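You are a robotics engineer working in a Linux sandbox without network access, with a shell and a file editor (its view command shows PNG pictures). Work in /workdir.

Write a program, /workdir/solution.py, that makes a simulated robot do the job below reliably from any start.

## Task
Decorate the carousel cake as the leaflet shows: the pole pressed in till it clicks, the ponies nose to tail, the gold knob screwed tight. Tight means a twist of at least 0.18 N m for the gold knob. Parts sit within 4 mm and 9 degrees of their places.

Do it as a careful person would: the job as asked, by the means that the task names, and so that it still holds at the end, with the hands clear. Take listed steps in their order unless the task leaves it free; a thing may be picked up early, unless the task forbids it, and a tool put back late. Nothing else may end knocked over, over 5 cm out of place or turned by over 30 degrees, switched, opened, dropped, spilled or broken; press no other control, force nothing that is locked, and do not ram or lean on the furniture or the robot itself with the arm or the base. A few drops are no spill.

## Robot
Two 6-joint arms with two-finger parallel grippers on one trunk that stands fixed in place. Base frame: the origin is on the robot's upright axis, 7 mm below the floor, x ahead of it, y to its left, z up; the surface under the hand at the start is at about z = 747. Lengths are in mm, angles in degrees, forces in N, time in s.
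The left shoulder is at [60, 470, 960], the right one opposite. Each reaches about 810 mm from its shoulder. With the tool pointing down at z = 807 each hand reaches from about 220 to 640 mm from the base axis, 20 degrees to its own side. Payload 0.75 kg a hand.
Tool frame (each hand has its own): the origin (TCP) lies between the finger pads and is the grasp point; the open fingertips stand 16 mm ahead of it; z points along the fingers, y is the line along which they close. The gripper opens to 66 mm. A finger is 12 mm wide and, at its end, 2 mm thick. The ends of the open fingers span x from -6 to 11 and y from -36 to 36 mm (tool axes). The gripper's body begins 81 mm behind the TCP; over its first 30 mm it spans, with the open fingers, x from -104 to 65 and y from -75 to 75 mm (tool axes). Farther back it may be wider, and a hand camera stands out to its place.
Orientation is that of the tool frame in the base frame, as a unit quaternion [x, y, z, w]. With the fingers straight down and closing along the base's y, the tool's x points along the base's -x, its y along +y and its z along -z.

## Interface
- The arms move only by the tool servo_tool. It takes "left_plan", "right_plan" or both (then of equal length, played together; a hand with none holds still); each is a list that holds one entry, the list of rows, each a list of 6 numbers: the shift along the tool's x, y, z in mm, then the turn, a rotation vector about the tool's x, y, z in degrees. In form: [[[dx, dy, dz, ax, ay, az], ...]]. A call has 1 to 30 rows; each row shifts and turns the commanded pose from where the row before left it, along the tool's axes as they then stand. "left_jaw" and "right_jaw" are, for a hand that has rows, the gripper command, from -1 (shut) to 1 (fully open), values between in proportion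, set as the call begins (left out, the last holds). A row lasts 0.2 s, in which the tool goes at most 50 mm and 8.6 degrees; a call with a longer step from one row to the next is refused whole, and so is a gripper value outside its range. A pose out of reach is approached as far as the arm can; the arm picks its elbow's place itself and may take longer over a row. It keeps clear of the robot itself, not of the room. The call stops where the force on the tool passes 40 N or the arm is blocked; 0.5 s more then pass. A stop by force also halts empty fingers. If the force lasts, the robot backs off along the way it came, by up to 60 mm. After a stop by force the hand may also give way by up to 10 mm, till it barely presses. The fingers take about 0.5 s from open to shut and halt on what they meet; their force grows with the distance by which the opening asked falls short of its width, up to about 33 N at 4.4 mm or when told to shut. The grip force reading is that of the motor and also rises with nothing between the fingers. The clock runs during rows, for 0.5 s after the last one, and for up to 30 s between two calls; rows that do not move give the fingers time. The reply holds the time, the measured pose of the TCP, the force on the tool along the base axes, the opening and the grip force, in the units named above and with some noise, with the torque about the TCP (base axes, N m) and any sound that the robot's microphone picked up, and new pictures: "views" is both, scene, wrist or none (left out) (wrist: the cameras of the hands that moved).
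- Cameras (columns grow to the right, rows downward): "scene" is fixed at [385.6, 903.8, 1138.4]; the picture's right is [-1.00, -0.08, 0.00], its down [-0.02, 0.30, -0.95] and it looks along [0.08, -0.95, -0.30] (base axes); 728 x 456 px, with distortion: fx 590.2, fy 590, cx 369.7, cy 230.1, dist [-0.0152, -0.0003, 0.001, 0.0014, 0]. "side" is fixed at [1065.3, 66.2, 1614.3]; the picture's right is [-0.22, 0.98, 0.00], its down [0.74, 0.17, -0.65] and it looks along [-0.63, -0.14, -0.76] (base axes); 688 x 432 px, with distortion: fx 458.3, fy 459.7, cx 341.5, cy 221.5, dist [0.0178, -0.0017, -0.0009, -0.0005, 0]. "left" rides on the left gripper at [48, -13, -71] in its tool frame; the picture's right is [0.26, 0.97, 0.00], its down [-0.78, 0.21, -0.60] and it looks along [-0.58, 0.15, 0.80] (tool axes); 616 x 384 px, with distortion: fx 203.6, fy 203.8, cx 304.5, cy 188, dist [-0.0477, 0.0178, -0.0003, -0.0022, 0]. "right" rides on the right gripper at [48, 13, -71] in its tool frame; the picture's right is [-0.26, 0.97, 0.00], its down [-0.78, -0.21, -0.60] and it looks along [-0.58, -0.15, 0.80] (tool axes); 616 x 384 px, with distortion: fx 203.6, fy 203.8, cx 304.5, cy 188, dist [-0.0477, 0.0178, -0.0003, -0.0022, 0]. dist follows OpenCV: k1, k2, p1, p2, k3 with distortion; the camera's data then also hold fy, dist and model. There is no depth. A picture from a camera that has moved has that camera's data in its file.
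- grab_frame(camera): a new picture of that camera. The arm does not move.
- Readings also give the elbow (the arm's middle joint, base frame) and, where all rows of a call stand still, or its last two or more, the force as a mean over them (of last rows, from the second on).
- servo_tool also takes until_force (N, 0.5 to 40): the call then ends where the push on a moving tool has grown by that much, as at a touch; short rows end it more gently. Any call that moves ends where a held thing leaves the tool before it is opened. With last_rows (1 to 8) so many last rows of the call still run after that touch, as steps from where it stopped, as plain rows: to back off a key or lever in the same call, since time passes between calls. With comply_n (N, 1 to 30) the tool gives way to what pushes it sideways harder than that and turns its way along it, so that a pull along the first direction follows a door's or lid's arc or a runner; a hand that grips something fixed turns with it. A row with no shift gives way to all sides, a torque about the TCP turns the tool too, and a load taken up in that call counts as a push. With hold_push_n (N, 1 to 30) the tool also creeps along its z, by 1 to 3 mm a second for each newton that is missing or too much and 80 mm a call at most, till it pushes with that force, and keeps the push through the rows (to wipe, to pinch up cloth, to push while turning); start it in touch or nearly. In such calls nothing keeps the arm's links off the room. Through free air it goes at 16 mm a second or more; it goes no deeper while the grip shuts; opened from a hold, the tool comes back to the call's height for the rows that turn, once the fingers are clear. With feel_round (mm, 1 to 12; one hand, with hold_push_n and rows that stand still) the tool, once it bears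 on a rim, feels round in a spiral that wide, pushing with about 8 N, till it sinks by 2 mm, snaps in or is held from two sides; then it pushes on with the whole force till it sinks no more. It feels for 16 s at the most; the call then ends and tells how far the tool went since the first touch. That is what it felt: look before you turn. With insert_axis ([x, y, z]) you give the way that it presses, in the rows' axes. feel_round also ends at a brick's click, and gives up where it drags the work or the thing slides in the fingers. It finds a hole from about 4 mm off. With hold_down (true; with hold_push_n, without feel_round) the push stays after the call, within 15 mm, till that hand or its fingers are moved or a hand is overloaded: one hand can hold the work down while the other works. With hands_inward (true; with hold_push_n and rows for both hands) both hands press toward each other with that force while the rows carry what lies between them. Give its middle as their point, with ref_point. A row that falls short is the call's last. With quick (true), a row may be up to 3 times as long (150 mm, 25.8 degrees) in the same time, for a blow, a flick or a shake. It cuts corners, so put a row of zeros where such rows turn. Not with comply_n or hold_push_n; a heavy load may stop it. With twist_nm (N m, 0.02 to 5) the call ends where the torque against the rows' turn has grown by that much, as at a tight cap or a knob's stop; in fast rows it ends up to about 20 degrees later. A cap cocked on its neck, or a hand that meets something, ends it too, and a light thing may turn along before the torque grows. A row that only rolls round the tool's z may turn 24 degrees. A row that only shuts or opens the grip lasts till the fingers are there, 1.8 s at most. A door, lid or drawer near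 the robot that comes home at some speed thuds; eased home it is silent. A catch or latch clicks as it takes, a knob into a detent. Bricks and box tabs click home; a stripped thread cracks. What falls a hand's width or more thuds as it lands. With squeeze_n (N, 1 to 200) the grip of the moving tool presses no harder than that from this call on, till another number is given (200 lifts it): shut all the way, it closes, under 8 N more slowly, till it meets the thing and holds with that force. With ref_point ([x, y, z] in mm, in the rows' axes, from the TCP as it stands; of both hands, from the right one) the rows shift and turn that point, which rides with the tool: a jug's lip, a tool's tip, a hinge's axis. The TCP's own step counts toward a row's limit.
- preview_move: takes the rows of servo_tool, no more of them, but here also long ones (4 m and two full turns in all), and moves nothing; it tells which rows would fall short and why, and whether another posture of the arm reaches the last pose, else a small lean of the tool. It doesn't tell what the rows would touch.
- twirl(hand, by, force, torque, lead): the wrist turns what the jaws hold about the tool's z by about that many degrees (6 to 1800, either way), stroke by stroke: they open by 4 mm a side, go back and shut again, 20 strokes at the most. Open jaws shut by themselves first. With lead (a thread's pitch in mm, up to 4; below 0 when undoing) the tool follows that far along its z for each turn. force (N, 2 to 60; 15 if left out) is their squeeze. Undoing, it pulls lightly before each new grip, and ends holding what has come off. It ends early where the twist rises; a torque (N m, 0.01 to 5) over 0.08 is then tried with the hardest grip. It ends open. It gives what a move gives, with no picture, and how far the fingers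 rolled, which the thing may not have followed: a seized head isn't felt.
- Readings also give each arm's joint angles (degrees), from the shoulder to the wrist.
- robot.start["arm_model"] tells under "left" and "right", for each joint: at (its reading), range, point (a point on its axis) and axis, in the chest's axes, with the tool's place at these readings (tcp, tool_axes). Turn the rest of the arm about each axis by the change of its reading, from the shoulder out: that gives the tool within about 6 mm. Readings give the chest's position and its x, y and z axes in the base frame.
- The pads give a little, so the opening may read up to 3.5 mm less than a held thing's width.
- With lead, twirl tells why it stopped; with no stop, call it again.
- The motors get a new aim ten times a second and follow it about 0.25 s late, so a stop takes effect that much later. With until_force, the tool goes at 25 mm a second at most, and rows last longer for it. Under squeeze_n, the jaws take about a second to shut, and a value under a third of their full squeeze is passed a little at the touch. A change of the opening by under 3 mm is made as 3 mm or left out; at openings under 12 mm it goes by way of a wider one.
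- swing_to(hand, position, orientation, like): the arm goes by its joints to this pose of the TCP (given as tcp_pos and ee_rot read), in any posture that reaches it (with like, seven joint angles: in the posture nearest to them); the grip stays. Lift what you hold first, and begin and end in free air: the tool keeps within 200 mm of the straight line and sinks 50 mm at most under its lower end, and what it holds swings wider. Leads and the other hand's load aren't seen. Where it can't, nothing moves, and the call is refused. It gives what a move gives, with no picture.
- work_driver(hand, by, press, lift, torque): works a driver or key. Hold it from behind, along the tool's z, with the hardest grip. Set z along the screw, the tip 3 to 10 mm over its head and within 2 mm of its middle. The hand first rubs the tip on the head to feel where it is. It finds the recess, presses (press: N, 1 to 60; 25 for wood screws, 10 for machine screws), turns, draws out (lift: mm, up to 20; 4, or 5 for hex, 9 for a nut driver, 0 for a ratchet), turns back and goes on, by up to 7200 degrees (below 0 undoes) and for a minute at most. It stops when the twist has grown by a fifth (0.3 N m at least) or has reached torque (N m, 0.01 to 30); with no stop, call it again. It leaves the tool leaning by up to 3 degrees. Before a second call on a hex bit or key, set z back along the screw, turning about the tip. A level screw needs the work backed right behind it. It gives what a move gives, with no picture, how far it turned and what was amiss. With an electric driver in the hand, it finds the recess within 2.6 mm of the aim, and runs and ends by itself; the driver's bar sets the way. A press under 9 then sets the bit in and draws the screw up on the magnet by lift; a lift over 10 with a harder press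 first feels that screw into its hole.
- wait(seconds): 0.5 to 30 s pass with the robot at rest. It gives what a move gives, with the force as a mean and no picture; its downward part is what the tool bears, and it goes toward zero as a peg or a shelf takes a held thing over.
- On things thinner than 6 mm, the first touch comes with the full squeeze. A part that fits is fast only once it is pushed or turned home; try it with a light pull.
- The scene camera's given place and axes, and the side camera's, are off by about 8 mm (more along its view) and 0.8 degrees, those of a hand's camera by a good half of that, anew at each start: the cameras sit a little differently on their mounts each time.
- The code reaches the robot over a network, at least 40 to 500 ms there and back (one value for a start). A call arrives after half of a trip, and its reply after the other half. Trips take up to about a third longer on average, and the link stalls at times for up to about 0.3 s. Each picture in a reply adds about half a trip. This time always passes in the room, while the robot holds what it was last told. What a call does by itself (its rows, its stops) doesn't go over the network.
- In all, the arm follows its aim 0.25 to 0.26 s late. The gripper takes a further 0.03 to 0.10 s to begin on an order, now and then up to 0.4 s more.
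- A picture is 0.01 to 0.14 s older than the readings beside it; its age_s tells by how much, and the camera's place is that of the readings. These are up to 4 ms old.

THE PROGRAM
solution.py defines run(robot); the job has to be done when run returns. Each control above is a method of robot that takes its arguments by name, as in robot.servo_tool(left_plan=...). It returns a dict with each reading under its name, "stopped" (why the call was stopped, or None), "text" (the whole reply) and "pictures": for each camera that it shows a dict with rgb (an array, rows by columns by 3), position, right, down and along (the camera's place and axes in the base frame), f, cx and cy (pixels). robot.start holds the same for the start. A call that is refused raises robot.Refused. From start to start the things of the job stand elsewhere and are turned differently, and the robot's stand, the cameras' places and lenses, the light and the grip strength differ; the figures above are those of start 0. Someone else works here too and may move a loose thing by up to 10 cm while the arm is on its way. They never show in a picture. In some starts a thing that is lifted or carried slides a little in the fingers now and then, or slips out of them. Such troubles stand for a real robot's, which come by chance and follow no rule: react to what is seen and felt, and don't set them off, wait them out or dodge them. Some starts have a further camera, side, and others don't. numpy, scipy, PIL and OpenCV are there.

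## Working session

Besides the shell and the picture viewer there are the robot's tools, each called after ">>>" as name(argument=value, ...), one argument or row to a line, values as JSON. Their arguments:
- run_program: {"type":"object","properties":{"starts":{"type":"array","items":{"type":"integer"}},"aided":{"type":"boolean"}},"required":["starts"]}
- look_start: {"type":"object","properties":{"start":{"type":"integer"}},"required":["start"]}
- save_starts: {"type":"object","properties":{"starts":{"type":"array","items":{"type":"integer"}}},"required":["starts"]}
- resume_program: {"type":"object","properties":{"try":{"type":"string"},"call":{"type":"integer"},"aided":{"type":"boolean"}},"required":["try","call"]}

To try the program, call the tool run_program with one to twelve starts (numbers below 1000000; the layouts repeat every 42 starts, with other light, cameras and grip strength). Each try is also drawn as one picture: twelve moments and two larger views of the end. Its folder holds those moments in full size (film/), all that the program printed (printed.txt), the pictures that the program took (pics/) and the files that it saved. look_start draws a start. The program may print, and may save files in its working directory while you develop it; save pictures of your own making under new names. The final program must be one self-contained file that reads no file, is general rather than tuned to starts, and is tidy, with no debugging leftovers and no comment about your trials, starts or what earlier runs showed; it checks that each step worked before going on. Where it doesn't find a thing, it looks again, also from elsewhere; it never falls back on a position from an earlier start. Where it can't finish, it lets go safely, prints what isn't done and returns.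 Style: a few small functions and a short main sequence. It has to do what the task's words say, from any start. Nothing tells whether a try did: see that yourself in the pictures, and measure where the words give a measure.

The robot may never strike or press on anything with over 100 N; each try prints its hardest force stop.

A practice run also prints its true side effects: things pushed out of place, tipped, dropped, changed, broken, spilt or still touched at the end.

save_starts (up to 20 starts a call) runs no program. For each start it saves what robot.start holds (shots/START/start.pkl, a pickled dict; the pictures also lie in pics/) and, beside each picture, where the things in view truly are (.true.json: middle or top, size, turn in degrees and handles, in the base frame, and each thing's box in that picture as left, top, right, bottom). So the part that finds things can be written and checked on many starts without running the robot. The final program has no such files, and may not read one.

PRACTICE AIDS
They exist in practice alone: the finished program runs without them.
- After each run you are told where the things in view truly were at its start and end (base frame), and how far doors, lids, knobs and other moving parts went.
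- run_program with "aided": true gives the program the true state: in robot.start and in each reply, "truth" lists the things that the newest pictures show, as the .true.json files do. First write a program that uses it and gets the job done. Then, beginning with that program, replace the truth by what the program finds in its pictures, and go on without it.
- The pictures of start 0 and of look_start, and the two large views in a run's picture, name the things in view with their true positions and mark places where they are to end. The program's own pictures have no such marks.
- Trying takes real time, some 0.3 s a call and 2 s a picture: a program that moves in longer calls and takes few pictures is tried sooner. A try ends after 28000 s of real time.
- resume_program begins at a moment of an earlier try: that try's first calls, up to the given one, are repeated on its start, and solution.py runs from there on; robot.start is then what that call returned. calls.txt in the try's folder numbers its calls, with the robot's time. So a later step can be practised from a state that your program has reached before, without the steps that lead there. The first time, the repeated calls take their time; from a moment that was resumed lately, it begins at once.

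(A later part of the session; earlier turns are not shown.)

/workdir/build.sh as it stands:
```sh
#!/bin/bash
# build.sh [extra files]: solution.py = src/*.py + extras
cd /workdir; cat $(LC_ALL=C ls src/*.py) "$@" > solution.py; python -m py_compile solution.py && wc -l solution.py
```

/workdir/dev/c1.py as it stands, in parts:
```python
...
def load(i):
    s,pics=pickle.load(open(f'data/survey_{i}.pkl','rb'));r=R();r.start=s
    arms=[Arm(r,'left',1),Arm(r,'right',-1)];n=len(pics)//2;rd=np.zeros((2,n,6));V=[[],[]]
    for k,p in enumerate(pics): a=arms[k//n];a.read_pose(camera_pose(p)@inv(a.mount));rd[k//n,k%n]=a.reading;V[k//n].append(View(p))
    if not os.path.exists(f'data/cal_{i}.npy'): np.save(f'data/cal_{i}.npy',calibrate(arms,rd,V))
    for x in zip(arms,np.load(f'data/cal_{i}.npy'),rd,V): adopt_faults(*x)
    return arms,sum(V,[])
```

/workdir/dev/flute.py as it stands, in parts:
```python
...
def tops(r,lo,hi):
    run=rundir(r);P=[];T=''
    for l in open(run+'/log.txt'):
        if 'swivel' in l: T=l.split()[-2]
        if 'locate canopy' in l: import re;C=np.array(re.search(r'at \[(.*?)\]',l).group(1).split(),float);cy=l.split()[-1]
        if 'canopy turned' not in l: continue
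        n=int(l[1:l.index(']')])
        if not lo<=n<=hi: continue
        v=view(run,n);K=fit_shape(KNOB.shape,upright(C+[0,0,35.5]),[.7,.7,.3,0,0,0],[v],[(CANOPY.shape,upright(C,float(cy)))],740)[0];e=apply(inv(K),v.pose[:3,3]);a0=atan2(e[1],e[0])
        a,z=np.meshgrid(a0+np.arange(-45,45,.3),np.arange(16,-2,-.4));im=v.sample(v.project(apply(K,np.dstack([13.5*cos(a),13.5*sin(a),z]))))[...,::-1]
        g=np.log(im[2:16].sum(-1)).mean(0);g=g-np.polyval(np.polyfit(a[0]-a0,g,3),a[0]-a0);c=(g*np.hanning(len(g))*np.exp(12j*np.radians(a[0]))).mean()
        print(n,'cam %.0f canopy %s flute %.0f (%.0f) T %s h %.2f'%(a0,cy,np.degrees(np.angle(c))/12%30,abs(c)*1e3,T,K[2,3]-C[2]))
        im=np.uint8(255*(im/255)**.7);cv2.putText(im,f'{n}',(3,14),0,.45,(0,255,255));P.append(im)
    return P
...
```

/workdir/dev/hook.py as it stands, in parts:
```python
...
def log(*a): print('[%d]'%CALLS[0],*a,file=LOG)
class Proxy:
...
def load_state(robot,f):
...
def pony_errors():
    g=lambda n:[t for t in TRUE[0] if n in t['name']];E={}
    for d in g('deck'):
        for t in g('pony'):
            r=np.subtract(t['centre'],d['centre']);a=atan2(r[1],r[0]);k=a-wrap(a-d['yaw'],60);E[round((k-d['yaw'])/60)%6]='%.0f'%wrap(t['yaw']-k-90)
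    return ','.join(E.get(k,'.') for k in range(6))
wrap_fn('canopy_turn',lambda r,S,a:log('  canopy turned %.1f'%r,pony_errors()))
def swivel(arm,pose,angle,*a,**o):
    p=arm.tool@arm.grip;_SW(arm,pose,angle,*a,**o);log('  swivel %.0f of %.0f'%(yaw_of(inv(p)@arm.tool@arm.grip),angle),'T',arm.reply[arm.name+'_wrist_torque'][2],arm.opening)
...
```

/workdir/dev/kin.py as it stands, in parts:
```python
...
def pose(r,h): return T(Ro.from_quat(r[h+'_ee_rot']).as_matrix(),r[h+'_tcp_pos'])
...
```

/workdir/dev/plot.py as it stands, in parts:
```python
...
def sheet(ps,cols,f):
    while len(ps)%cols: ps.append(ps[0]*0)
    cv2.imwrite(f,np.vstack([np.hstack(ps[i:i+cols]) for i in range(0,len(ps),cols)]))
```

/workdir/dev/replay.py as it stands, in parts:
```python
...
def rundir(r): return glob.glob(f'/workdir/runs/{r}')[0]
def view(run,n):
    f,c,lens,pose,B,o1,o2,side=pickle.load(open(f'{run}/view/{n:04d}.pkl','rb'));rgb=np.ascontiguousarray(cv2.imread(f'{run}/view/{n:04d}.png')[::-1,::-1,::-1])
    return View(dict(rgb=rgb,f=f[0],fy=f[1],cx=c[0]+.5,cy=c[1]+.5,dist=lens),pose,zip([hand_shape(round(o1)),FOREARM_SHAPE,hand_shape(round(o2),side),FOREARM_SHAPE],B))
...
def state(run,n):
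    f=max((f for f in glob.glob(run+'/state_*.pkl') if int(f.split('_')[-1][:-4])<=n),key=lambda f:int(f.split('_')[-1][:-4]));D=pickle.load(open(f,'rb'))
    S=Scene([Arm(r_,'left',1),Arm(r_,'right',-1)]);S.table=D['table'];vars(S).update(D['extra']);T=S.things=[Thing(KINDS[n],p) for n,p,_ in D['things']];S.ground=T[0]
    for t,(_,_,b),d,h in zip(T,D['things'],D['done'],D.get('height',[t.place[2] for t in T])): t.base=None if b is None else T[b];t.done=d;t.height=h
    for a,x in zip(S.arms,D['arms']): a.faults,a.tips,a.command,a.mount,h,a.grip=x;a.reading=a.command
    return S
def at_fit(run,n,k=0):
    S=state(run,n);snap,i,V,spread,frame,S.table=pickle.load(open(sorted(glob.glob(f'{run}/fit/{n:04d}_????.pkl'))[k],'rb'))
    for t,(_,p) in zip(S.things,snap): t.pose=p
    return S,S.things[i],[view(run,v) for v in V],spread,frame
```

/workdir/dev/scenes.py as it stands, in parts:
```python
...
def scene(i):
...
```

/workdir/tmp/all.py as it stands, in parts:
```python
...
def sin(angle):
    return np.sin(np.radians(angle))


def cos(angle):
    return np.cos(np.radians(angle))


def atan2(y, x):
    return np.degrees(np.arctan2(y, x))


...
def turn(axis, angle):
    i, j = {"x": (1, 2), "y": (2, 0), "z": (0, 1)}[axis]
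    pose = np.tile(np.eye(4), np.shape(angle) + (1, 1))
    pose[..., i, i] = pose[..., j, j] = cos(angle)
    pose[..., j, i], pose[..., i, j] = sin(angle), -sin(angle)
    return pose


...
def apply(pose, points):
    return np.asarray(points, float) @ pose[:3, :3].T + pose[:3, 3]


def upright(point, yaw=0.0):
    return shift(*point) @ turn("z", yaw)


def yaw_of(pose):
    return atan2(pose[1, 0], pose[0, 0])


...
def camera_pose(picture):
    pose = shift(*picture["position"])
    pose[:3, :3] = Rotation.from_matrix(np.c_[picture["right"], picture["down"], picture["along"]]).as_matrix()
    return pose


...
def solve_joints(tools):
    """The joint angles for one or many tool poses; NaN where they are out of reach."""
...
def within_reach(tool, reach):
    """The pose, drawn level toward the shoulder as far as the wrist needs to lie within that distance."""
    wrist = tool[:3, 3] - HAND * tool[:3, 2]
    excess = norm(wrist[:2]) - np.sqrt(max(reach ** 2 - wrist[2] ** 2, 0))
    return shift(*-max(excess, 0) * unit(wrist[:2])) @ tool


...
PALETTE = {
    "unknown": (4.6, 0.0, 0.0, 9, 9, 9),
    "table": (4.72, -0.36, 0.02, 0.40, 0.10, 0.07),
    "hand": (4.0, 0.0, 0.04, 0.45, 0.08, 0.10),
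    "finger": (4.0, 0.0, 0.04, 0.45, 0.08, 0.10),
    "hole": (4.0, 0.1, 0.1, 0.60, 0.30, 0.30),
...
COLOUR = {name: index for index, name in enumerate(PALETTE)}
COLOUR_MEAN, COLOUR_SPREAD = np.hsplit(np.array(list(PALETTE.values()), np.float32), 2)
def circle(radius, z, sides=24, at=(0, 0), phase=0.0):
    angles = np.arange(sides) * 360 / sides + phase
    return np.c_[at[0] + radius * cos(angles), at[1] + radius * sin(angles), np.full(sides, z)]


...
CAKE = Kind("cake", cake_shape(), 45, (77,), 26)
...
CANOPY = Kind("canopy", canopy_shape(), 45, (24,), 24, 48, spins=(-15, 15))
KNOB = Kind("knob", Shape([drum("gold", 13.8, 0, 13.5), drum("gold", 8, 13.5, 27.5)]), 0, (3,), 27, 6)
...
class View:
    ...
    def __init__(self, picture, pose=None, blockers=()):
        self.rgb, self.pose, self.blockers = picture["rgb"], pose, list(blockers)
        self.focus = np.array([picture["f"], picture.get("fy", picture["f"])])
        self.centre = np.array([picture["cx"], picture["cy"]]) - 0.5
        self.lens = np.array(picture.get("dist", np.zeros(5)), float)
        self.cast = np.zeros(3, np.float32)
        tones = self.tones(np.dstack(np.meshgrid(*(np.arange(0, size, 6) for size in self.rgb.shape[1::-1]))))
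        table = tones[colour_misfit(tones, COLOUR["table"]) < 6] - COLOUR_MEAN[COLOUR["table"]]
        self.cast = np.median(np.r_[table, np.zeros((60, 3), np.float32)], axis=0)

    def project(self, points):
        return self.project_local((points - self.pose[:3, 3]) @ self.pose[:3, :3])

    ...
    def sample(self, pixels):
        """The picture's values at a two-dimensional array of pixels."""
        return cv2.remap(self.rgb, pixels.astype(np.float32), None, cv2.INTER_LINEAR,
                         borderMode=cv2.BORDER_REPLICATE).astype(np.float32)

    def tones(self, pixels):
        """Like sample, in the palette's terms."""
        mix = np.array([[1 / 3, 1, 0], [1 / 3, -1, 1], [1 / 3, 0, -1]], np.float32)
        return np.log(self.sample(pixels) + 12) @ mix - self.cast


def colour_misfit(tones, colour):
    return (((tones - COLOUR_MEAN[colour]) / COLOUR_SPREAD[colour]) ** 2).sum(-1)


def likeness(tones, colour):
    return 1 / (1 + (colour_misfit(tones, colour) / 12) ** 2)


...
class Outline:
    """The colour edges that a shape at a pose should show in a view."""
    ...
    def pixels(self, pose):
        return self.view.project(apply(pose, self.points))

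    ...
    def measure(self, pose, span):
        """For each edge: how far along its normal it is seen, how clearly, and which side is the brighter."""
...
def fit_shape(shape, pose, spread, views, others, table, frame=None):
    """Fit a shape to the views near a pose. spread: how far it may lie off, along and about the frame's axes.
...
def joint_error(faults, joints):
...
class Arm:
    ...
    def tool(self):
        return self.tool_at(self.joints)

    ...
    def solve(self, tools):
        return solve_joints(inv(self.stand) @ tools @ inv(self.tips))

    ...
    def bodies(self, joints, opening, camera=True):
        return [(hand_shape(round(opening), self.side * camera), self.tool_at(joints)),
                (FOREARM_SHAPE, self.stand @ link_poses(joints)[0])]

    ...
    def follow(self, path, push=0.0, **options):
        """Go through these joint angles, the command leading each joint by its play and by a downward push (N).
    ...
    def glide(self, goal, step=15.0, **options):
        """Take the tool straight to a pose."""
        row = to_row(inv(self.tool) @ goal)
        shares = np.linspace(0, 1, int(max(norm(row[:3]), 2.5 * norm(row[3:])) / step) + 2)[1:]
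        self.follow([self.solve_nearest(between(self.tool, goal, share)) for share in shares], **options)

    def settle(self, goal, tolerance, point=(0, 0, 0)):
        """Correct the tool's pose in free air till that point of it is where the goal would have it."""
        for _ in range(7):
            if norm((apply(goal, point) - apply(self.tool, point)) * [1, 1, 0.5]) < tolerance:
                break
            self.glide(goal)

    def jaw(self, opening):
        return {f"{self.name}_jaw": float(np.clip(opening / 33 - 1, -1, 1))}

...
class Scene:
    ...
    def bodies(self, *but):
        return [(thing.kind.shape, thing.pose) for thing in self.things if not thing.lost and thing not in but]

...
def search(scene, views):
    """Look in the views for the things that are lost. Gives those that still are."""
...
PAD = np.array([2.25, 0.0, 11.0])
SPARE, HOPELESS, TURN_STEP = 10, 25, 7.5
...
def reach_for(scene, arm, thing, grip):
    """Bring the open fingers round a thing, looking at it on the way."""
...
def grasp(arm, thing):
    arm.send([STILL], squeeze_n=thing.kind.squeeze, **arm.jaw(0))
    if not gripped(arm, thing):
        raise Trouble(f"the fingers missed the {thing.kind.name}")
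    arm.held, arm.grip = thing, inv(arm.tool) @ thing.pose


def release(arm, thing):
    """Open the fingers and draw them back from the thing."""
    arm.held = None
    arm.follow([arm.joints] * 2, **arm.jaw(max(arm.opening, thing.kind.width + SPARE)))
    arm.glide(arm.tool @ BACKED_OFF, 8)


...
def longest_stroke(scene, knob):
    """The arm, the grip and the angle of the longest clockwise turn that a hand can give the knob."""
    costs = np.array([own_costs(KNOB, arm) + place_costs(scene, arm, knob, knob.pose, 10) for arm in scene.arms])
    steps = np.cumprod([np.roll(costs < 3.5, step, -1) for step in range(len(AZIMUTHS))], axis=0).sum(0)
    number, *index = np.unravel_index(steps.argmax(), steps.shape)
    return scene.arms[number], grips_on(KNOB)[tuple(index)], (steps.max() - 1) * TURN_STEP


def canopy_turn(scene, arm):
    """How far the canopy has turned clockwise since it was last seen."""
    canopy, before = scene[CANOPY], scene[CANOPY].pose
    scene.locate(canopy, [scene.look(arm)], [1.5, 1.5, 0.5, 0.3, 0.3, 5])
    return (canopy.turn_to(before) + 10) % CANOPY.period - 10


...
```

```bash
cd /workdir && cat > dev/gain.py <<'E'
import sys,re;sys.path.insert(0,'.')
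from dev.replay import *
def phase(run,n,C,cy):
    v=view(run,n);K=fit_shape(KNOB.shape,upright(C+[0,0,35.5]),[.7,.7,.3,0,0,0],[v],[(CANOPY.shape,upright(C,cy))],740)[0];e=apply(inv(K),v.pose[:3,3]);a0=atan2(e[1],e[0])
    a,z=np.meshgrid(a0+np.arange(-45,45,.3),np.arange(16,-2,-.4));im=v.sample(v.project(apply(K,np.dstack([13.5*cos(a),13.5*sin(a),z]))))
    g=norm(ndimage.gaussian_filter1d(np.log(im[10:34]+10).mean(0),5,axis=0,order=1),axis=1);g=np.sqrt(g);g=g-np.polyval(np.polyfit(a[0]-a0,g,2),a[0]-a0);c=(g*np.hanning(len(g))*np.exp(12j*np.radians(a[0]))).mean()
    return np.degrees(np.angle(c))/12%30
for run in sorted(glob.glob('runs/'+sys.argv[1])):
    R=[];sw=0;T=''
    for l in open(run+'/log.txt'):
        if 'swivel' in l: sw=l.split()[2];T=l.split()[-2]
        if 'locate canopy' in l: C=np.array(re.search(r'at \[(.*?)\]',l).group(1).split(),float);cy=float(l.split()[-1])
        if 'canopy turned' in l: R.append((int(l[1:l.index(']')]),C,cy,float(l.split()[3]),sw,T));sw=0
    k=[i for i,r in enumerate(R) if r[3]>1.5]
    if not k: continue
    print(run[5:],end=': ')
    for n,C,cy,t,sw,T in R[max(k[0]-1,0):]: print(('%s/c%.0f>%.0f'%(sw,t,(cy-phase(run,n,C,cy))%30)) if sw else '|%.0f'%((cy-phase(run,n,C,cy))%30),end=' ')
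    print()
E
python dev/gain.py '04[0-3]*'; python dev/gain.py '03[78]*'
```

```text
040_start21: |10 |1 |27 |1 |26 |0 |26 |30 |25 |0 |30 |14 |17 |13 |16 |16 |15 |17 |14 |18 |14 |18 |13 |11 |15 |11 |17 |13 |17 |13 |17 |28 |26 |18 |23 |25 |27 |10 |4 |17 |17 |20 |24 |24 |29 |13 |6 |18 |16 |19 
041_start21: |9 |17 |16 |28 |29 |2 |26 |29 |24 |24 |27 |25 |30 |25 |28 |27 |0 |0 |1 |2 |3 |4 
042_start2: -24/c0>18 -24/c7>7 |4 -23/c15>19 |17 -24/c21>17 |15 -23/c20>18 |18 -24/c23>17 |19 -12/c12>19 |21 -11/c10>20 |21 -12/c11>20 |19 -2/c2>20 
042_start23: -24/c-0>3 -24/c2>23 |25 -23/c13>5 |5 -23/c15>6 |6 -23/c18>6 |7 -23/c18>10 |10 -18/c8>11 |10 -11/c9>10 |11 -8/c8>11 
042_start24: -24/c1>3 -24/c4>16 |13 -24/c15>15 |14 -23/c18>21 |21 -23/c18>24 |24 -24/c13>25 |24 -19/c15>30 |29 -12/c6>29 |29 -11/c6>28 |28 -12/c10>28 |28 -5/c5>28 
042_start26: -24/c1>5 -24/c8>25 |23 -23/c13>27 |29 -24/c20>22 |28 -23/c22>0 |27 -23/c15>28 |25 -11/c10>26 |27 -3/c2>28 
042_start27: -24/c0>23 -24/c4>15 |16 -24/c12>26 |28 -23/c20>28 |28 -23/c20>0 |0 -24/c17>30 |1 -12/c11>1 |1 -12/c10>30 |1 -12/c11>1 |1 -7/c6>1 
042_start28: -24/c1>29 -24/c12>12 |12 -23/c12>13 |12 -23/c20>13 |13 -23/c19>17 |17 -23/c19>16 |17 -12/c10>19 |20 -11/c8>19 |19 -11/c9>17 |18 -4/c4>18 
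042_start29: -7/c-0>26 -18/c2>13 |15 -56/c0>11 -50/c0>0 |29 -55/c-0>23 -55/c0>21 -18/c0>9 |10 -55/c-0>5 -10/c-0>16 -20/c0>6 |5 -55/c-0>30 -56/c-0>25 -17/c0>13 |12 -55/c-0>7 -55/c-0>3 -18/c0>18 |18 -55/c-0>14 -55/c0>6 -18/c0>22 |23 -24/c-0>19 -24/c0>13 -25/c-0>7 -24/c0>29 -24/c0>24 -8/c0>2 |4 -24/c10>17 |16 -24/c13>23 |24 -23/c19>28 |28 -23/c12>29 |28 -24/c15>29 |30 -22/c20>1 |2 -12/c8>2 |3 -12/c9>1 |3 -2/c2>2 
043_start21: |8 -23/c11>25 |25 -24/c15>26 |21 -24/c21>23 |27 -23/c13>21 |23 -23/c12>28 |28 -24/c22>29 |28 -24/c9>30 |26 -23/c18>27 |22 -24/c23>24 |25 -23/c18>29 |1 -23/c20>5 |0 -24/c11>3 |28 -24/c19>29 |1 -23/c15>0 |4 24/c26>5 |3 24/c26>24 |27 23/c29>26 |1 23/c28>23 |21 24/c35>23 |19 24/c32>11 |15 24/c-6>28 |25 23/c-0>6 |6 24/c-0>10 
037_start21: |9 -7/c2>11 -11/c5>13 -11/c6>17 -10/c8>17 -1/c0>17 -2/c1>17 -5/c3>18 -5/c2>19 -5/c2>21 -3/c2>23 -7/c3>27 -7/c4>1 -7/c4>3 -10/c8>9 -10/c8>27 -10/c9>5 -9/c5>3 -9/c5>4 -8/c5>2 -8/c2>0 
038_start21: |10 -29/c8>18 -30/c8>25 -8/c1>24 -8/c1>27 -8/c3>27 -7/c5>28 |30 |1 4/c4>0 5/c4>29 5/c5>29 
```

```bash
cd /workdir && cat > dev/e11.py <<'E'

def grasp_flats(arm, knob, grip):
    pose, angles = knob.pose, np.array([0, -10, -20])
    def width_at(angle):
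        arm.follow([arm.joints] * 2, **arm.jaw(KNOB.width + SPARE))
        arm.glide(pose @ turn("z", angle) @ grip)
        arm.settle(pose @ turn("z", angle) @ grip, 1, PAD)
        grasp(arm, knob)
        return arm.opening
    widths = np.array([width_at(angle) for angle in angles])
    a=atan2(-widths @ sin(12 * angles), -widths @ cos(12 * angles)) / 12 % -30
    print(widths,'%.0f'%a,width_at(a),end=' ')

def run(robot):
    robot=Proxy(robot);scene=load_state(robot,'/workdir/runs/035_start21/state_942.pkl');CALLS[0]=930
    for a in scene.arms: a.command=a.reading
    knob,canopy=scene[KNOB],scene[CANOPY];knob.pose=upright(knob.place);arm,grip,angle=longest_stroke(scene,knob);grip=turn('z',-60)@grip
    T=lambda:arm.reply[arm.name+'_wrist_torque'][2]
    for a,step,thr in [(45,5,.26),(45,5,.26),(-45,8,5),(45,4,.22),(45,4,.3),(-45,8,5),(50,6,.26),(30,6,.36),(30,6,.46),(30,8,.6)]:
        reach_for(scene,arm,knob,grip);p=knob.pose=upright(knob.place);grasp_flats(arm,knob,grip);canopy_turn(scene,arm);t0=T()
        swivel(arm,p,-a,step,push=1.5,twist_nm=thr)
        print(a,step,thr,'went %.0f'%yaw_of(inv(p)@arm.tool@arm.grip),'STOP'*bool(arm.reply['stopped']),'T',t0,T(),arm.opening,'c%.0f'%canopy_turn(scene,arm),arm.heard,pony_errors());release(arm,knob);knob.pose=p
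E
./build.sh dev/hook.py dev/e11.py
```

```text
1708 solution.py
```

>>> resume_program(
  try="035_start21",
  call=929,
  aided=true,
)

```text
start 21: the program ran to its end; ended at 2323 s after 310 calls; force stops 0; side effects: none; picture: runs/044_start21/film.png
truly, at the start (base frame, mm): carousel ring cake middle [448.0, -73.0, 791.0], turned -91.0 degrees; carousel deck middle [533.0, 174.0, 755.0], turned -93.0 degrees; carousel barrel middle [411.0, -545.0, 782.0], turned 78.0 degrees; white sugar pony middle [534.0, -279.0, 791.0], turned -94.0 degrees; pink sugar pony middle [473.0, -353.0, 791.0], turned -94.0 degrees; white sugar pony middle [524.0, -434.0, 791.0], turned -94.0 degrees; pink sugar pony middle [529.0, -356.0, 791.0], turned -94.0 degrees; white sugar pony middle [468.0, -431.0, 791.0], turned -94.0 degrees; pink sugar pony middle [478.0, -275.0, 791.0], turned -94.0 degrees; striped canopy middle [340.0, 193.0, 765.0], turned -88.0 degrees; blue flag middle [658.0, 336.0, 778.0], turned -65.0 degrees; pink meringue middle [296.0, -244.0, 761.0], turned -83.0 degrees; yellow meringue middle [384.0, -304.0, 761.0], turned -87.0 degrees; pink meringue middle [396.0, -398.0, 761.0], turned -137.0 degrees; yellow meringue middle [685.0, -274.0, 761.0], turned -164.0 degrees; pink meringue middle [333.0, -326.0, 761.0], turned -111.0 degrees
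truly, at the end (base frame, mm): carousel ring cake middle [432.0, -59.0, 791.0], turned -89.0 degrees; carousel deck middle [432.0, -60.0, 857.0], turned -178.0 degrees; carousel barrel middle [432.0, -60.0, 901.0], turned -98.0 degrees; pink sugar pony middle [466.0, -105.0, 892.0], turned 44.0 degrees; white sugar pony middle [410.0, -112.0, 892.0], turned -16.0 degrees; pink sugar pony middle [375.0, -67.0, 892.0], turned -102.0 degrees; white sugar pony middle [483.0, -53.0, 892.0], turned 94.0 degrees; pink sugar pony middle [454.0, -17.0, 892.0], turned 167.0 degrees; striped canopy middle [432.0, -60.0, 954.0], turned 109.0 degrees; blue flag middle [658.0, 336.0, 778.0], turned -65.0 degrees; pink meringue middle [387.0, -174.0, 773.0], turned 58.0 degrees; yellow meringue middle [545.0, -10.0, 773.0], turned -22.0 degrees; pink meringue middle [477.0, 55.0, 773.0], turned -125.0 degrees; yellow meringue middle [383.0, 52.0, 773.0], turned 34.0 degrees; pink meringue middle [546.0, -104.0, 773.0], turned 123.0 degrees; yellow meringue middle [319.0, -109.0, 773.0], turned -112.0 degrees
[25.5 26.6 26.9] -1 25.9 45 5 0.26 went -29 STOP T -0.1 -0.16 25.9 c13  -1,3,4,.,4,-1
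[26.9 26.6 25.5] -19 25.5 45 5 0.26 went -15 STOP T -0.16 -0.22 25.5 c10  -2,3,3,.,4,-1
[26.2 26.9 26.6] -28 25.9 -45 8 5 went 44  T 0.13 -0.11 25.9 c-4  -2,4,4,.,5,-1
[26.2 26.9 26.6] -28 25.9 45 4 0.22 went -45  T 0.14 0.28 25.2 c7  -2,4,4,.,6,0
[26.6 26.9 26.2] -22 25.9 45 4 0.3 went -45  T 0.01 0.27 25.2 c30  -3,4,4,.,6,-1
[26.9 26.2 25.5] -18 25.9 -45 8 5 went 45  T -0.1 -0.15 25.9 c-4  -3,5,5,.,7,0
[26.9 26.2 25.5] -18 25.5 50 6 0.26 went -49  T -0.13 0.27 25.5 c16  -4,4,4,.,8,0
[26.9 26.6 25.5] -19 25.9 30 6 0.36 went -29  T -0.19 0.32 25.5 c14  -5,5,5,.,10,0
[25.2 26.2 26.9] -2 25.5 30 6 0.46 went -29  T 0.08 0.16 25.5 c21  -8,7,7,.,15,1
[26.6 26.9 25.9] -21 25.9 30 8 0.6 went -29  T -0.05 0.18 25.5 c14  -14,12,12,.,15,4
```

```bash
cd /workdir && python dev/gain.py '044*'
```

```text
044_start21: |10 -28/c13>30 |0 -15/c10>1 |30 44/c-4>18 |20 -45/c7>15 |19 -45/c30>15 |7 45/c-4>28 |4 -49/c16>2 |29 -29/c14>6 |14 -29/c21>20 |19 -29/c14>23 
```

```bash
cd /workdir && ./lg 042_start29 822 851 'canopy turned' | cut -c1-110; python - <<'E'
from dev.replay import *
import json
run=rundir('042_start29');S=state(run,860);a=S.arms[0]
print([j['range'] for j in r_.start['arm_model']['left']['joints']] if 'joints' in r_.start['arm_model']['left'] else r_.start['arm_model']['left'].keys())
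for f in sorted(glob.glob(run+'/pics/*left.json'),key=lambda f:int(f.split('/')[-1].split('_')[0])):
    n=int(f.split('/')[-1].split('_')[0])
    if 825<n<863:
        q=solve_joints(within_reach(inv(a.shoulder)@camera_pose(json.load(open(f)))@inv(a.mount),605.5));print(n,q.round())
print(a.faults[12:].round(1))
E
```

```text
[822] swivel -56 of -55 T 0.1 26.5
[823] locate canopy 1 seen 0.9 d [-0.7 -0.1 -0.2] dtilt 0.4 at [473.3 0.7 941.2] tilt 0.3 yaw -114.1
[824] swivel -18 of -18 T 0.0 26.3
[825] locate canopy 1 seen 0.9 d [0.7 -1.0 0.8] dtilt 0.0 at [474.1 -0.3 942.0] tilt 0.2 yaw -114.2
[827] glide {} err [-0.1 -0.4 0.1] F [-2.2, 0.8, -4.6] open 37.2
[827] stroke -0 False most 360 twist 0.20
[827] STROKE left lean 56 127.5
[830] locate knob 1 seen 0.5 d [-2.7 1.7 0.3] dtilt 3.8 at [472.1 -0.9 980.0] tilt 3.8 yaw -0.0
[831] settle 2.5 calls 1 err [-0.9 -1.0 -0.2]
[833] settle 1 calls 2 err [0.6 0.1 -0.8]
[834] grasp opening 26.7
[835] locate canopy 1 seen 0.9 d [-0.4 0.0 -0.2] dtilt 0.4 at [473.7 -0.2 941.7] tilt 0.5 yaw -114.2
[836] swivel -55 of -55 T 0.1 26.7
[837] locate canopy 1 seen 0.7 d [0.4 1.0 -0.3] dtilt 0.2 at [474.1 0.7 941.4] tilt 0.5 yaw -114.2
[838] REPLY servo_tool {'left hand out of reach, approached as far as the arm can': "row 3 (row 3: the arm can
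[838] swivel -7 of -55 T 0.1 26.7
[839] locate canopy 1 seen 0.9 d [1.7 -1.1 0.1] dtilt 0.2 at [475.9 -0.3 941.6] tilt 0.7 yaw -114.2
[840] swivel -18 of -18 T 0.1 26.7
[841] locate canopy 1 seen 0.9 d [-10.1 -4.4 -2.2] dtilt 0.6 at [465.7 -4.8 939.4] tilt 0.3 yaw -116.1
[842] REPLY servo_tool {'left hand out of reach, approached as far as the arm can': "row 3 (row 3: the arm can
[843] REPLY servo_tool {'left hand out of reach, approached as far as the arm can': "row 1 (row 1: the arm can
[843] glide {} err [25.5 -25.4 -17.8] F [-7.7, 7.6, 0.6] open 36.7
[843] stroke 2 False most 360 twist 0.20
[843] STROKE right lean 42 105.0
[846] locate knob 1 seen 0.9 d [11.6 1.7 0.7] dtilt 6.2 at [467.0 -6.6 979.9] tilt 6.2 yaw -0.1
[847] settle 2.5 calls 1 err [1.1 0.5 2.1]
[850] settle 1 calls 3 err [0.0 -0.3 -1.4]
[851] grasp opening 25.5
dict_keys(['at', 'range', 'point', 'axis', 'slides', 'tcp', 'tool_axes'])
826 [-52.  24.  86.  35.  15. -40.]
829 [-34.  37.  63. -60.  57.  86.]
831 [-33.  53.  34. -59.  80.  86.]
836 [-68.  53.  29.  53.  86. -76.]
842 [-64.  52.  35.  52.  80. -79.]
844 [-51.  24.  85.  29.  15. -35.]
846 [-34.  38.  62. -59.  58.  84.]
848 [-33.  54.  31. -58.  82.  83.]
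853 [-68.  52.  31.  52.  86. -77.]
858 [-64.  52.  36.  52.  79. -80.]
860 [-51.  24.  86.  29.  15. -35.]
862 [-34.  37.  63. -60.  58.  85.]
[-0.2 -0.2  0.2  2.9  2.7 -2.9 -0.1 -0.3  0.  -0.2]
```

```bash
cd /workdir && python - <<'E'
from dev.replay import *
run=rundir('042_start29');S=state(run,860);a=S.arms[0]
print(r_.start['arm_model']['left']['range'])
for n in [819,821,823,825,830,835,837,839,841,935,937,939,941]:
    try: q=a.solve(view(run,n).blockers[0][1]);print(n,q.round(),(q-joint_error(a.faults,q)).round())
    except FileNotFoundError: pass
E
grep STROKE runs/042_start29/log.txt | cut -d' ' -f3- | tr '\n' ';'; grep -c 'out of reach' runs/03[345]*/log.txt | grep -v ':0'
```

```text
[[-175.0, 175.0], [-104.0, 70.0], [0.0, 0.0], [2.0, 178.0], [-175.0, 175.0], [-105.0, 126.0], [-175.0, 175.0]]
819 [-64.  52.  37.  56.  83. -82.] [-64.  52.  36.  53.  80. -79.]
821 [-52.  23.  87.  39.  17. -44.] [-52.  23.  87.  36.  15. -41.]
823 [-35.  36.  65. -58.  59.  84.] [-34.  37.  65. -61.  56.  87.]
825 [-33.  51.  37. -56.  82.  84.] [-33.  51.  37. -59.  79.  87.]
830 [-68.  51.  34.  55.  87. -81.] [-68.  51.  34.  52.  85. -78.]
835 [-65.  51.  40.  59.  82. -86.] [-65.  51.  40.  57.  79. -83.]
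837 [-52.  22.  91.  58.  14. -63.] [-52.  23.  91.  55.  11. -60.]
839 [-50.  22.  91.  27.   7. -27.] [-49.  22.  91.  25.   4. -24.]
841 [-43.  23.  91. -72.  20.  83.] [-43.  24.  90. -75.  17.  86.]
935 [-66.  53.  37.  58.  83. -84.] [-66.  53.  37.  56.  80. -81.]
937 [-54.  23.  90.  54.  15. -60.] [-53.  23.  89.  51.  13. -57.]
939 [-50.  22.  91.   9.   8.  -8.] [-49.  23.  91.   7.   5.  -5.]
941 [-42.  24.  89. -68.  25.  80.] [-42.  24.  88. -71.  22.  83.]
left lean 56 127.5;left lean 56 127.5;left lean 56 127.5;left lean 56 127.5;left lean 56 127.5;right lean 42 105.0;left lean 56 127.5;left lean 56 127.5;left lean 56 127.5;left lean 49 127.5;left lean 56 127.5;left lean 56 127.5;left lean 56 127.5;left lean 49 127.5;left lean 49 127.5;left lean 49 127.5;left lean 49 127.5;left lean 49 127.5;left lean 49 127.5;left lean 49 127.5;left lean 49 127.5;left lean 49 127.5;left lean 49 127.5;
```

```bash
cd /workdir && python - <<'E'
from dev.replay import *
run=rundir('042_start25');S,t,V,sp,fr=at_fit(run,316);v=V[0]
im=cv2.resize(v.rgb[::-1,::-1,::-1],None,fx=2,fy=2,interpolation=cv2.INTER_CUBIC)
def dots(c):
    o=Outline(v,CAKE.shape,t.pose,S.bodies(t),S.table,600)
    for a in o.pixels(t.pose): cv2.circle(im,tuple((2*(np.array([615.5,383.5])-a)).round().astype(int)),1,c,-1)
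sh=CAKE.shape.sharp.copy();CAKE.shape.sharp=~sh;dots((255,0,0));CAKE.shape.sharp=sh;dots((0,255,0))
cv2.imwrite('tmp/a.png',im[200:]);print(t.pose[:3,3],apply(inv(t.pose),v.pose[:3,3]))
E
grep -h -B1 -A0 "settle 2.5" runs/035*/log.txt runs/042*/log.txt | grep 'locate cake' | awk '{printf "%s ",$6}'
```

```text
[342.43 105.76 745.58] [-54.78 -93.3  159.15]
0.81 0.85 0.94 0.82 0.86 0.95 0.95 0.84 0.93 0.89 0.66 0.81 0.84 0.90 0.69 0.59 0.88 0.92 0.76 0.79 0.87 0.88 0.80 0.93 0.91 0.89 0.93 0.80 0.92 0.84 0.83 
```

View /workdir/tmp/a.png

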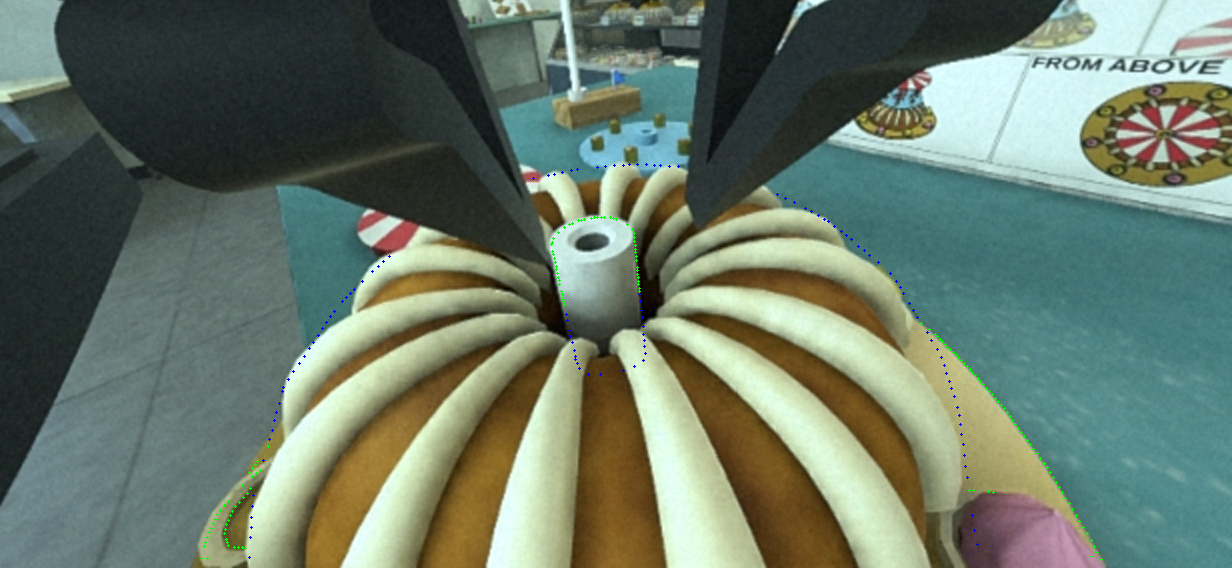

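```bash
cd /workdir && cat > tmp/t.py <<'E'
import sys;sys.path.insert(0,'.')
from dev.replay import *
run=rundir(sys.argv[1]);S,t,V,sp,fr=at_fit(run,int(sys.argv[2]));v=V[0];N=list(PALETTE)
o=Outline(v,t.kind.shape,t.pose,S.bodies(t),S.table);px=o.pixels(t.pose)[None];off,cl,_=o.measure(t.pose,2);print('cast',v.cast)
T=[v.tones(px+s*2*o.normals)[0] for s in(-1,1)];sw=o.colours[0]>o.colours[1];C=np.sort(o.colours,0);A=np.where(sw[:,None],T[1],T[0]);B=np.where(sw[:,None],T[0],T[1])
for a,b in sorted(set(zip(*C))):
    m=(C[0]==a)&(C[1]==b);print(N[a],np.median(A[m],0),N[b],np.median(B[m],0),m.sum(),'clarity %.2f'%np.median(cl[m]))
E
python tmp/t.py 042_start25 316; for r in runs/035* runs/042*; do grep -h 'locate' $r/log.txt | grep -v ' 20 seen' | sed -E 's/.*locate (pink |white |yellow )?//' | awk '{print $1,$4}'; done | awk '{n[$1]++; if($2<0.1)z[$1]++; else if($2<.36)a[$1]++; else if($2<.5)b[$1]++; else if($2<.6)c[$1]++} END{for(k in n) print k,n[k],"<.1:"z[k],"<.36:"a[k],"<.5:"b[k],"<.6:"c[k]}'
```

```text
cast [ 0.06  0.12 -0.01]
table [ 4.71 -0.52  0.03] board [ 5.12 -0.12  0.3 ] 62 clarity 0.09
table [ 4.71 -0.32  0.14] cake [ 4.87 -0.08  0.52] 2 clarity 0.93
table [ 5.06 -0.17  0.2 ] ring [ 4.97 -0.14  0.29] 12 clarity 0.02
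grey [ 5.36 -0.25  0.04] cake [ 4.14 -0.18  0.2 ] 51 clarity 0.05
board [ 4.9  -0.1   0.44] cake [ 4.87 -0.16  0.25] 1 clarity 0.25
board [ 4.37 -0.05  0.5 ] ring [ 4.85 -0.13  0.28] 22 clarity 0.04
board [ 4.89 -0.07  0.39] pink [ 4.45  0.18 -0.02] 3 clarity 0.06
cake [ 4.8  -0.07  0.38] ring [ 4.74 -0.12  0.24] 1 clarity 0.00
barrel 45 <.1: <.36: <.5: <.6:
cake 347 <.1: <.36:1 <.5:4 <.6:19
meringue 470 <.1:5 <.36: <.5:3 <.6:11
flag 111 <.1: <.36: <.5:3 <.6:8
pole 91 <.1: <.36: <.5:9 <.6:3
deck 342 <.1: <.36: <.5: <.6:
knob 308 <.1:2 <.36: <.5: <.6:1
canopy 821 <.1:1 <.36: <.5: <.6:
rack 9 <.1: <.36: <.5: <.6:
pony 409 <.1: <.36: <.5: <.6:1
```

```bash
cd /workdir && cat dev/lib.py | head -12; python - <<'E'
from dev.ed import sub
sub('src/c_*','''        tones = self.tones(np.dstack(np.meshgrid(*(np.arange(0, size, 6) for size in self.rgb.shape[1::-1]))))
        table = tones[colour_misfit(tones, COLOUR["table"]) < 6] - COLOUR_MEAN[COLOUR["table"]]
        self.cast = np.median(np.r_[table, np.zeros((60, 3), np.float32)], axis=0)
''','''        self.cast = colour_cast(self.tones(np.mgrid[:self.rgb.shape[1]:6, :self.rgb.shape[0]:6].T))
''')
sub('src/c_*','''def likeness(tones''','''def colour_cast(tones):
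    """How far a picture's tones lie off the palette's: roughly by the hand and the table, then finely by the table."""
    def having(colour, tint, misfit):
        return tones[colour_misfit(tones - tint, COLOUR[colour]) < misfit] - COLOUR_MEAN[COLOUR[colour]]

    tint = max(np.outer(np.linspace(-0.2, 0.2, 11), [0, 1, 0]),
               key=lambda tint: len(having("hand", tint, 3)) + len(having("table", tint, 3)))
    return np.median(np.r_[having("table", tint, 5), [tint] * 60], axis=0).astype(np.float32)


def likeness(tones''')
E
./build.sh dev/hook.py; cat > dev/weak.py <<'E'
import sys;sys.path.insert(0,'.')
from dev.replay import *
out=[]
for run in sorted(sum((glob.glob('runs/'+a) for a in sys.argv[2:]),[])):
    seen={}
    for l in open(run+'/log.txt'):
        if '  locate ' not in l: continue
        n=int(l[1:l.index(']')]);k=seen[n]=seen.get(n,-1)+1;w=l.split();i=w.index('seen')
        if w[i-1]!='20' and .1<float(w[i+1])<float(sys.argv[1]):
            S,t,V,sp,fr=at_fit(run,n,k);s=fit_shape(t.kind.shape,t.pose,np.array(sp,float),V,S.bodies(t),S.table,fr)[1]
            out.append('%s@%d %s %s>%.2f'%(run[-2:],n,t.kind.name.split()[-1][:4],w[i+1],s))
print('; '.join(out))
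E
python dev/weak.py .56 '035*' '042*'
```

```text
import glob,pickle,sys,time
exec(compile(''.join(open(f).read() for f in sorted(glob.glob('/workdir/src/*.py'))),'/workdir/tmp/all.py','exec'))
open('/workdir/tmp/all.py','w').write(''.join(open(f).read() for f in sorted(glob.glob('/workdir/src/*.py'))))
np.set_printoptions(precision=2,suppress=True,linewidth=170)
from dev.plot import sheet,panel
def overlay(view,bodies,table,size=400,others=[],centre=None,half=None,label=''):
    O=[(Outline(view,s,p,others+[b for b in bodies if b[1] is not p],table),p) for s,p in bodies];O=[(o,p) for o,p in O if len(o.points)]
    px=np.concatenate([o.pixels(p) for o,p in O]) if O else np.array([[100,0],[500,384.]])
    c=(px.min(0)+px.max(0))/2 if centre is None else view.project(np.array(centre,float));half=half or np.ptp(px,axis=0).max()/2+8;s=size/2/half
    im=cv2.warpAffine(view.rgb[...,::-1],np.array([[-s,0,size/2+s*c[0]],[0,-s,size/2+s*c[1]]]),(size,size),flags=cv2.INTER_CUBIC)
    for o,p in O:
        off,cl,_=o.measure(p,2)
1694 solution.py
12@471 pole 0.48>0.47; 14@153 meri 0.54>0.53; 14@410 cake 0.55>0.59; 14@440 pole 0.45>0.43; 14@855 flag 0.55>0.55; 17@169 meri 0.52>0.52; 17@387 pole 0.47>0.45; 18@57 cake 0.55>0.52; 18@378 pole 0.47>0.46; 18@824 flag 0.40>0.42; 18@826 flag 0.40>0.40; 19@55 cake 0.53>0.53; 19@353 cake 0.45>0.45; 19@361 cake 0.52>0.50; 19@378 cake 0.48>0.49; 19@388 cake 0.53>0.49; 19@836 flag 0.54>0.54; 20@438 pole 0.48>0.48; 21@151 meri 0.49>0.33; 21@157 meri 0.47>0.46; 21@193 meri 0.48>0.48; 21@333 cake 0.49>0.47; 21@360 pole 0.55>0.55; 21@375 pole 0.46>0.48; t2@912 flag 0.47>0.41; t2@922 flag 0.50>0.50; 25@316 cake 0.20>0.79; 26@190 meri 0.54>0.52; 26@190 cake 0.42>0.41; 26@385 pole 0.48>0.47; 28@469 pole 0.48>0.53; 28@487 pole 0.41>0.41; 29@469 pole 0.54>0.54
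```

```bash
cd /workdir && sed -i 's/at_fit(run,int(sys.argv\[2\]))/at_fit(run,int(sys.argv[2]),int(sys.argv[3]))/; s/    m=(C\[0\]==a)&(C\[1\]==b);print/    m=(C[0]==a)\&(C[1]==b)\n    if m.mean()>.1: print/' tmp/t.py; for a in "035_start21 151 0" "042_start26 190 1" "035_start19 353 0" "042_start28 487 1" "035_start18 824 0" "035_start14 440 1"; do echo $a; python tmp/t.py $a; done; python - <<'E'
import cv2,glob,numpy as np
F=[f for r,n in(('035_start21',151),('042_start26',190),('035_start19',353),('042_start28',487),('035_start18',824),('035_start14',440)) for f in sorted(glob.glob(f'runs/{r}/fit/{n:04d}*jpg'))]
from dev.plot import sheet
sheet([cv2.imread(f) for f in F],6,'tmp/a.png')
E
```

```text
035_start21 151 0
cast [ 0.03 -0.01  0.  ]
table [ 4.55 -0.32  0.04] yellow [4.68 0.09 0.69] 18 clarity 0.83
board [4.41 0.24 0.7 ] yellow [4.05 0.26 1.06] 18 clarity 0.07
042_start26 190 1
cast [-0.14  0.11  0.04]
table [ 4.06 -0.35  0.04] board [ 4.08 -0.07  0.32] 93 clarity 0.13
board [4.53 0.1  0.53] ring [4.62 0.04 0.35] 127 clarity 0.27
035_start19 353 0
cast [0.06 0.07 0.06]
board [4.28 0.15 0.62] yellow [4.3  0.08 0.97] 23 clarity 0.28
cake [3.75 0.4  0.99] yellow [4.32 0.08 0.99] 23 clarity 0.31
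042_start28 487 1
cast [ 0.12 -0.02 -0.02]
unknown [ 5.09 -0.    0.1 ] white [4.83 0.   0.1 ] 73 clarity 0.00
white [5.18 0.   0.08] grey [5.13 0.01 0.09] 21 clarity 0.11
white [5.31 0.01 0.06] cake [4.68 0.08 0.22] 37 clarity 0.93
035_start18 824 0
cast [0.01 0.01 0.05]
white [4.82 0.06 0.09] gold [4.68 0.22 0.59] 13 clarity 0.67
white [ 5.12  0.01 -0.05] blue [ 4.5  -0.35 -0.43] 15 clarity 0.78
gold [ 4.58 -0.43 -0.48] blue [ 4.36 -0.44 -0.47] 10 clarity 0.05
035_start14 440 1
cast [0.3  0.   0.01]
unknown [ 5.06 -0.01  0.11] white [ 4.88 -0.02  0.08] 42 clarity 0.00
white [ 5.11 -0.03  0.03] grey [ 5.07 -0.03  0.04] 19 clarity 0.10
white [5.24 0.   0.06] cake [5.05 0.06 0.22] 32 clarity 0.85
```

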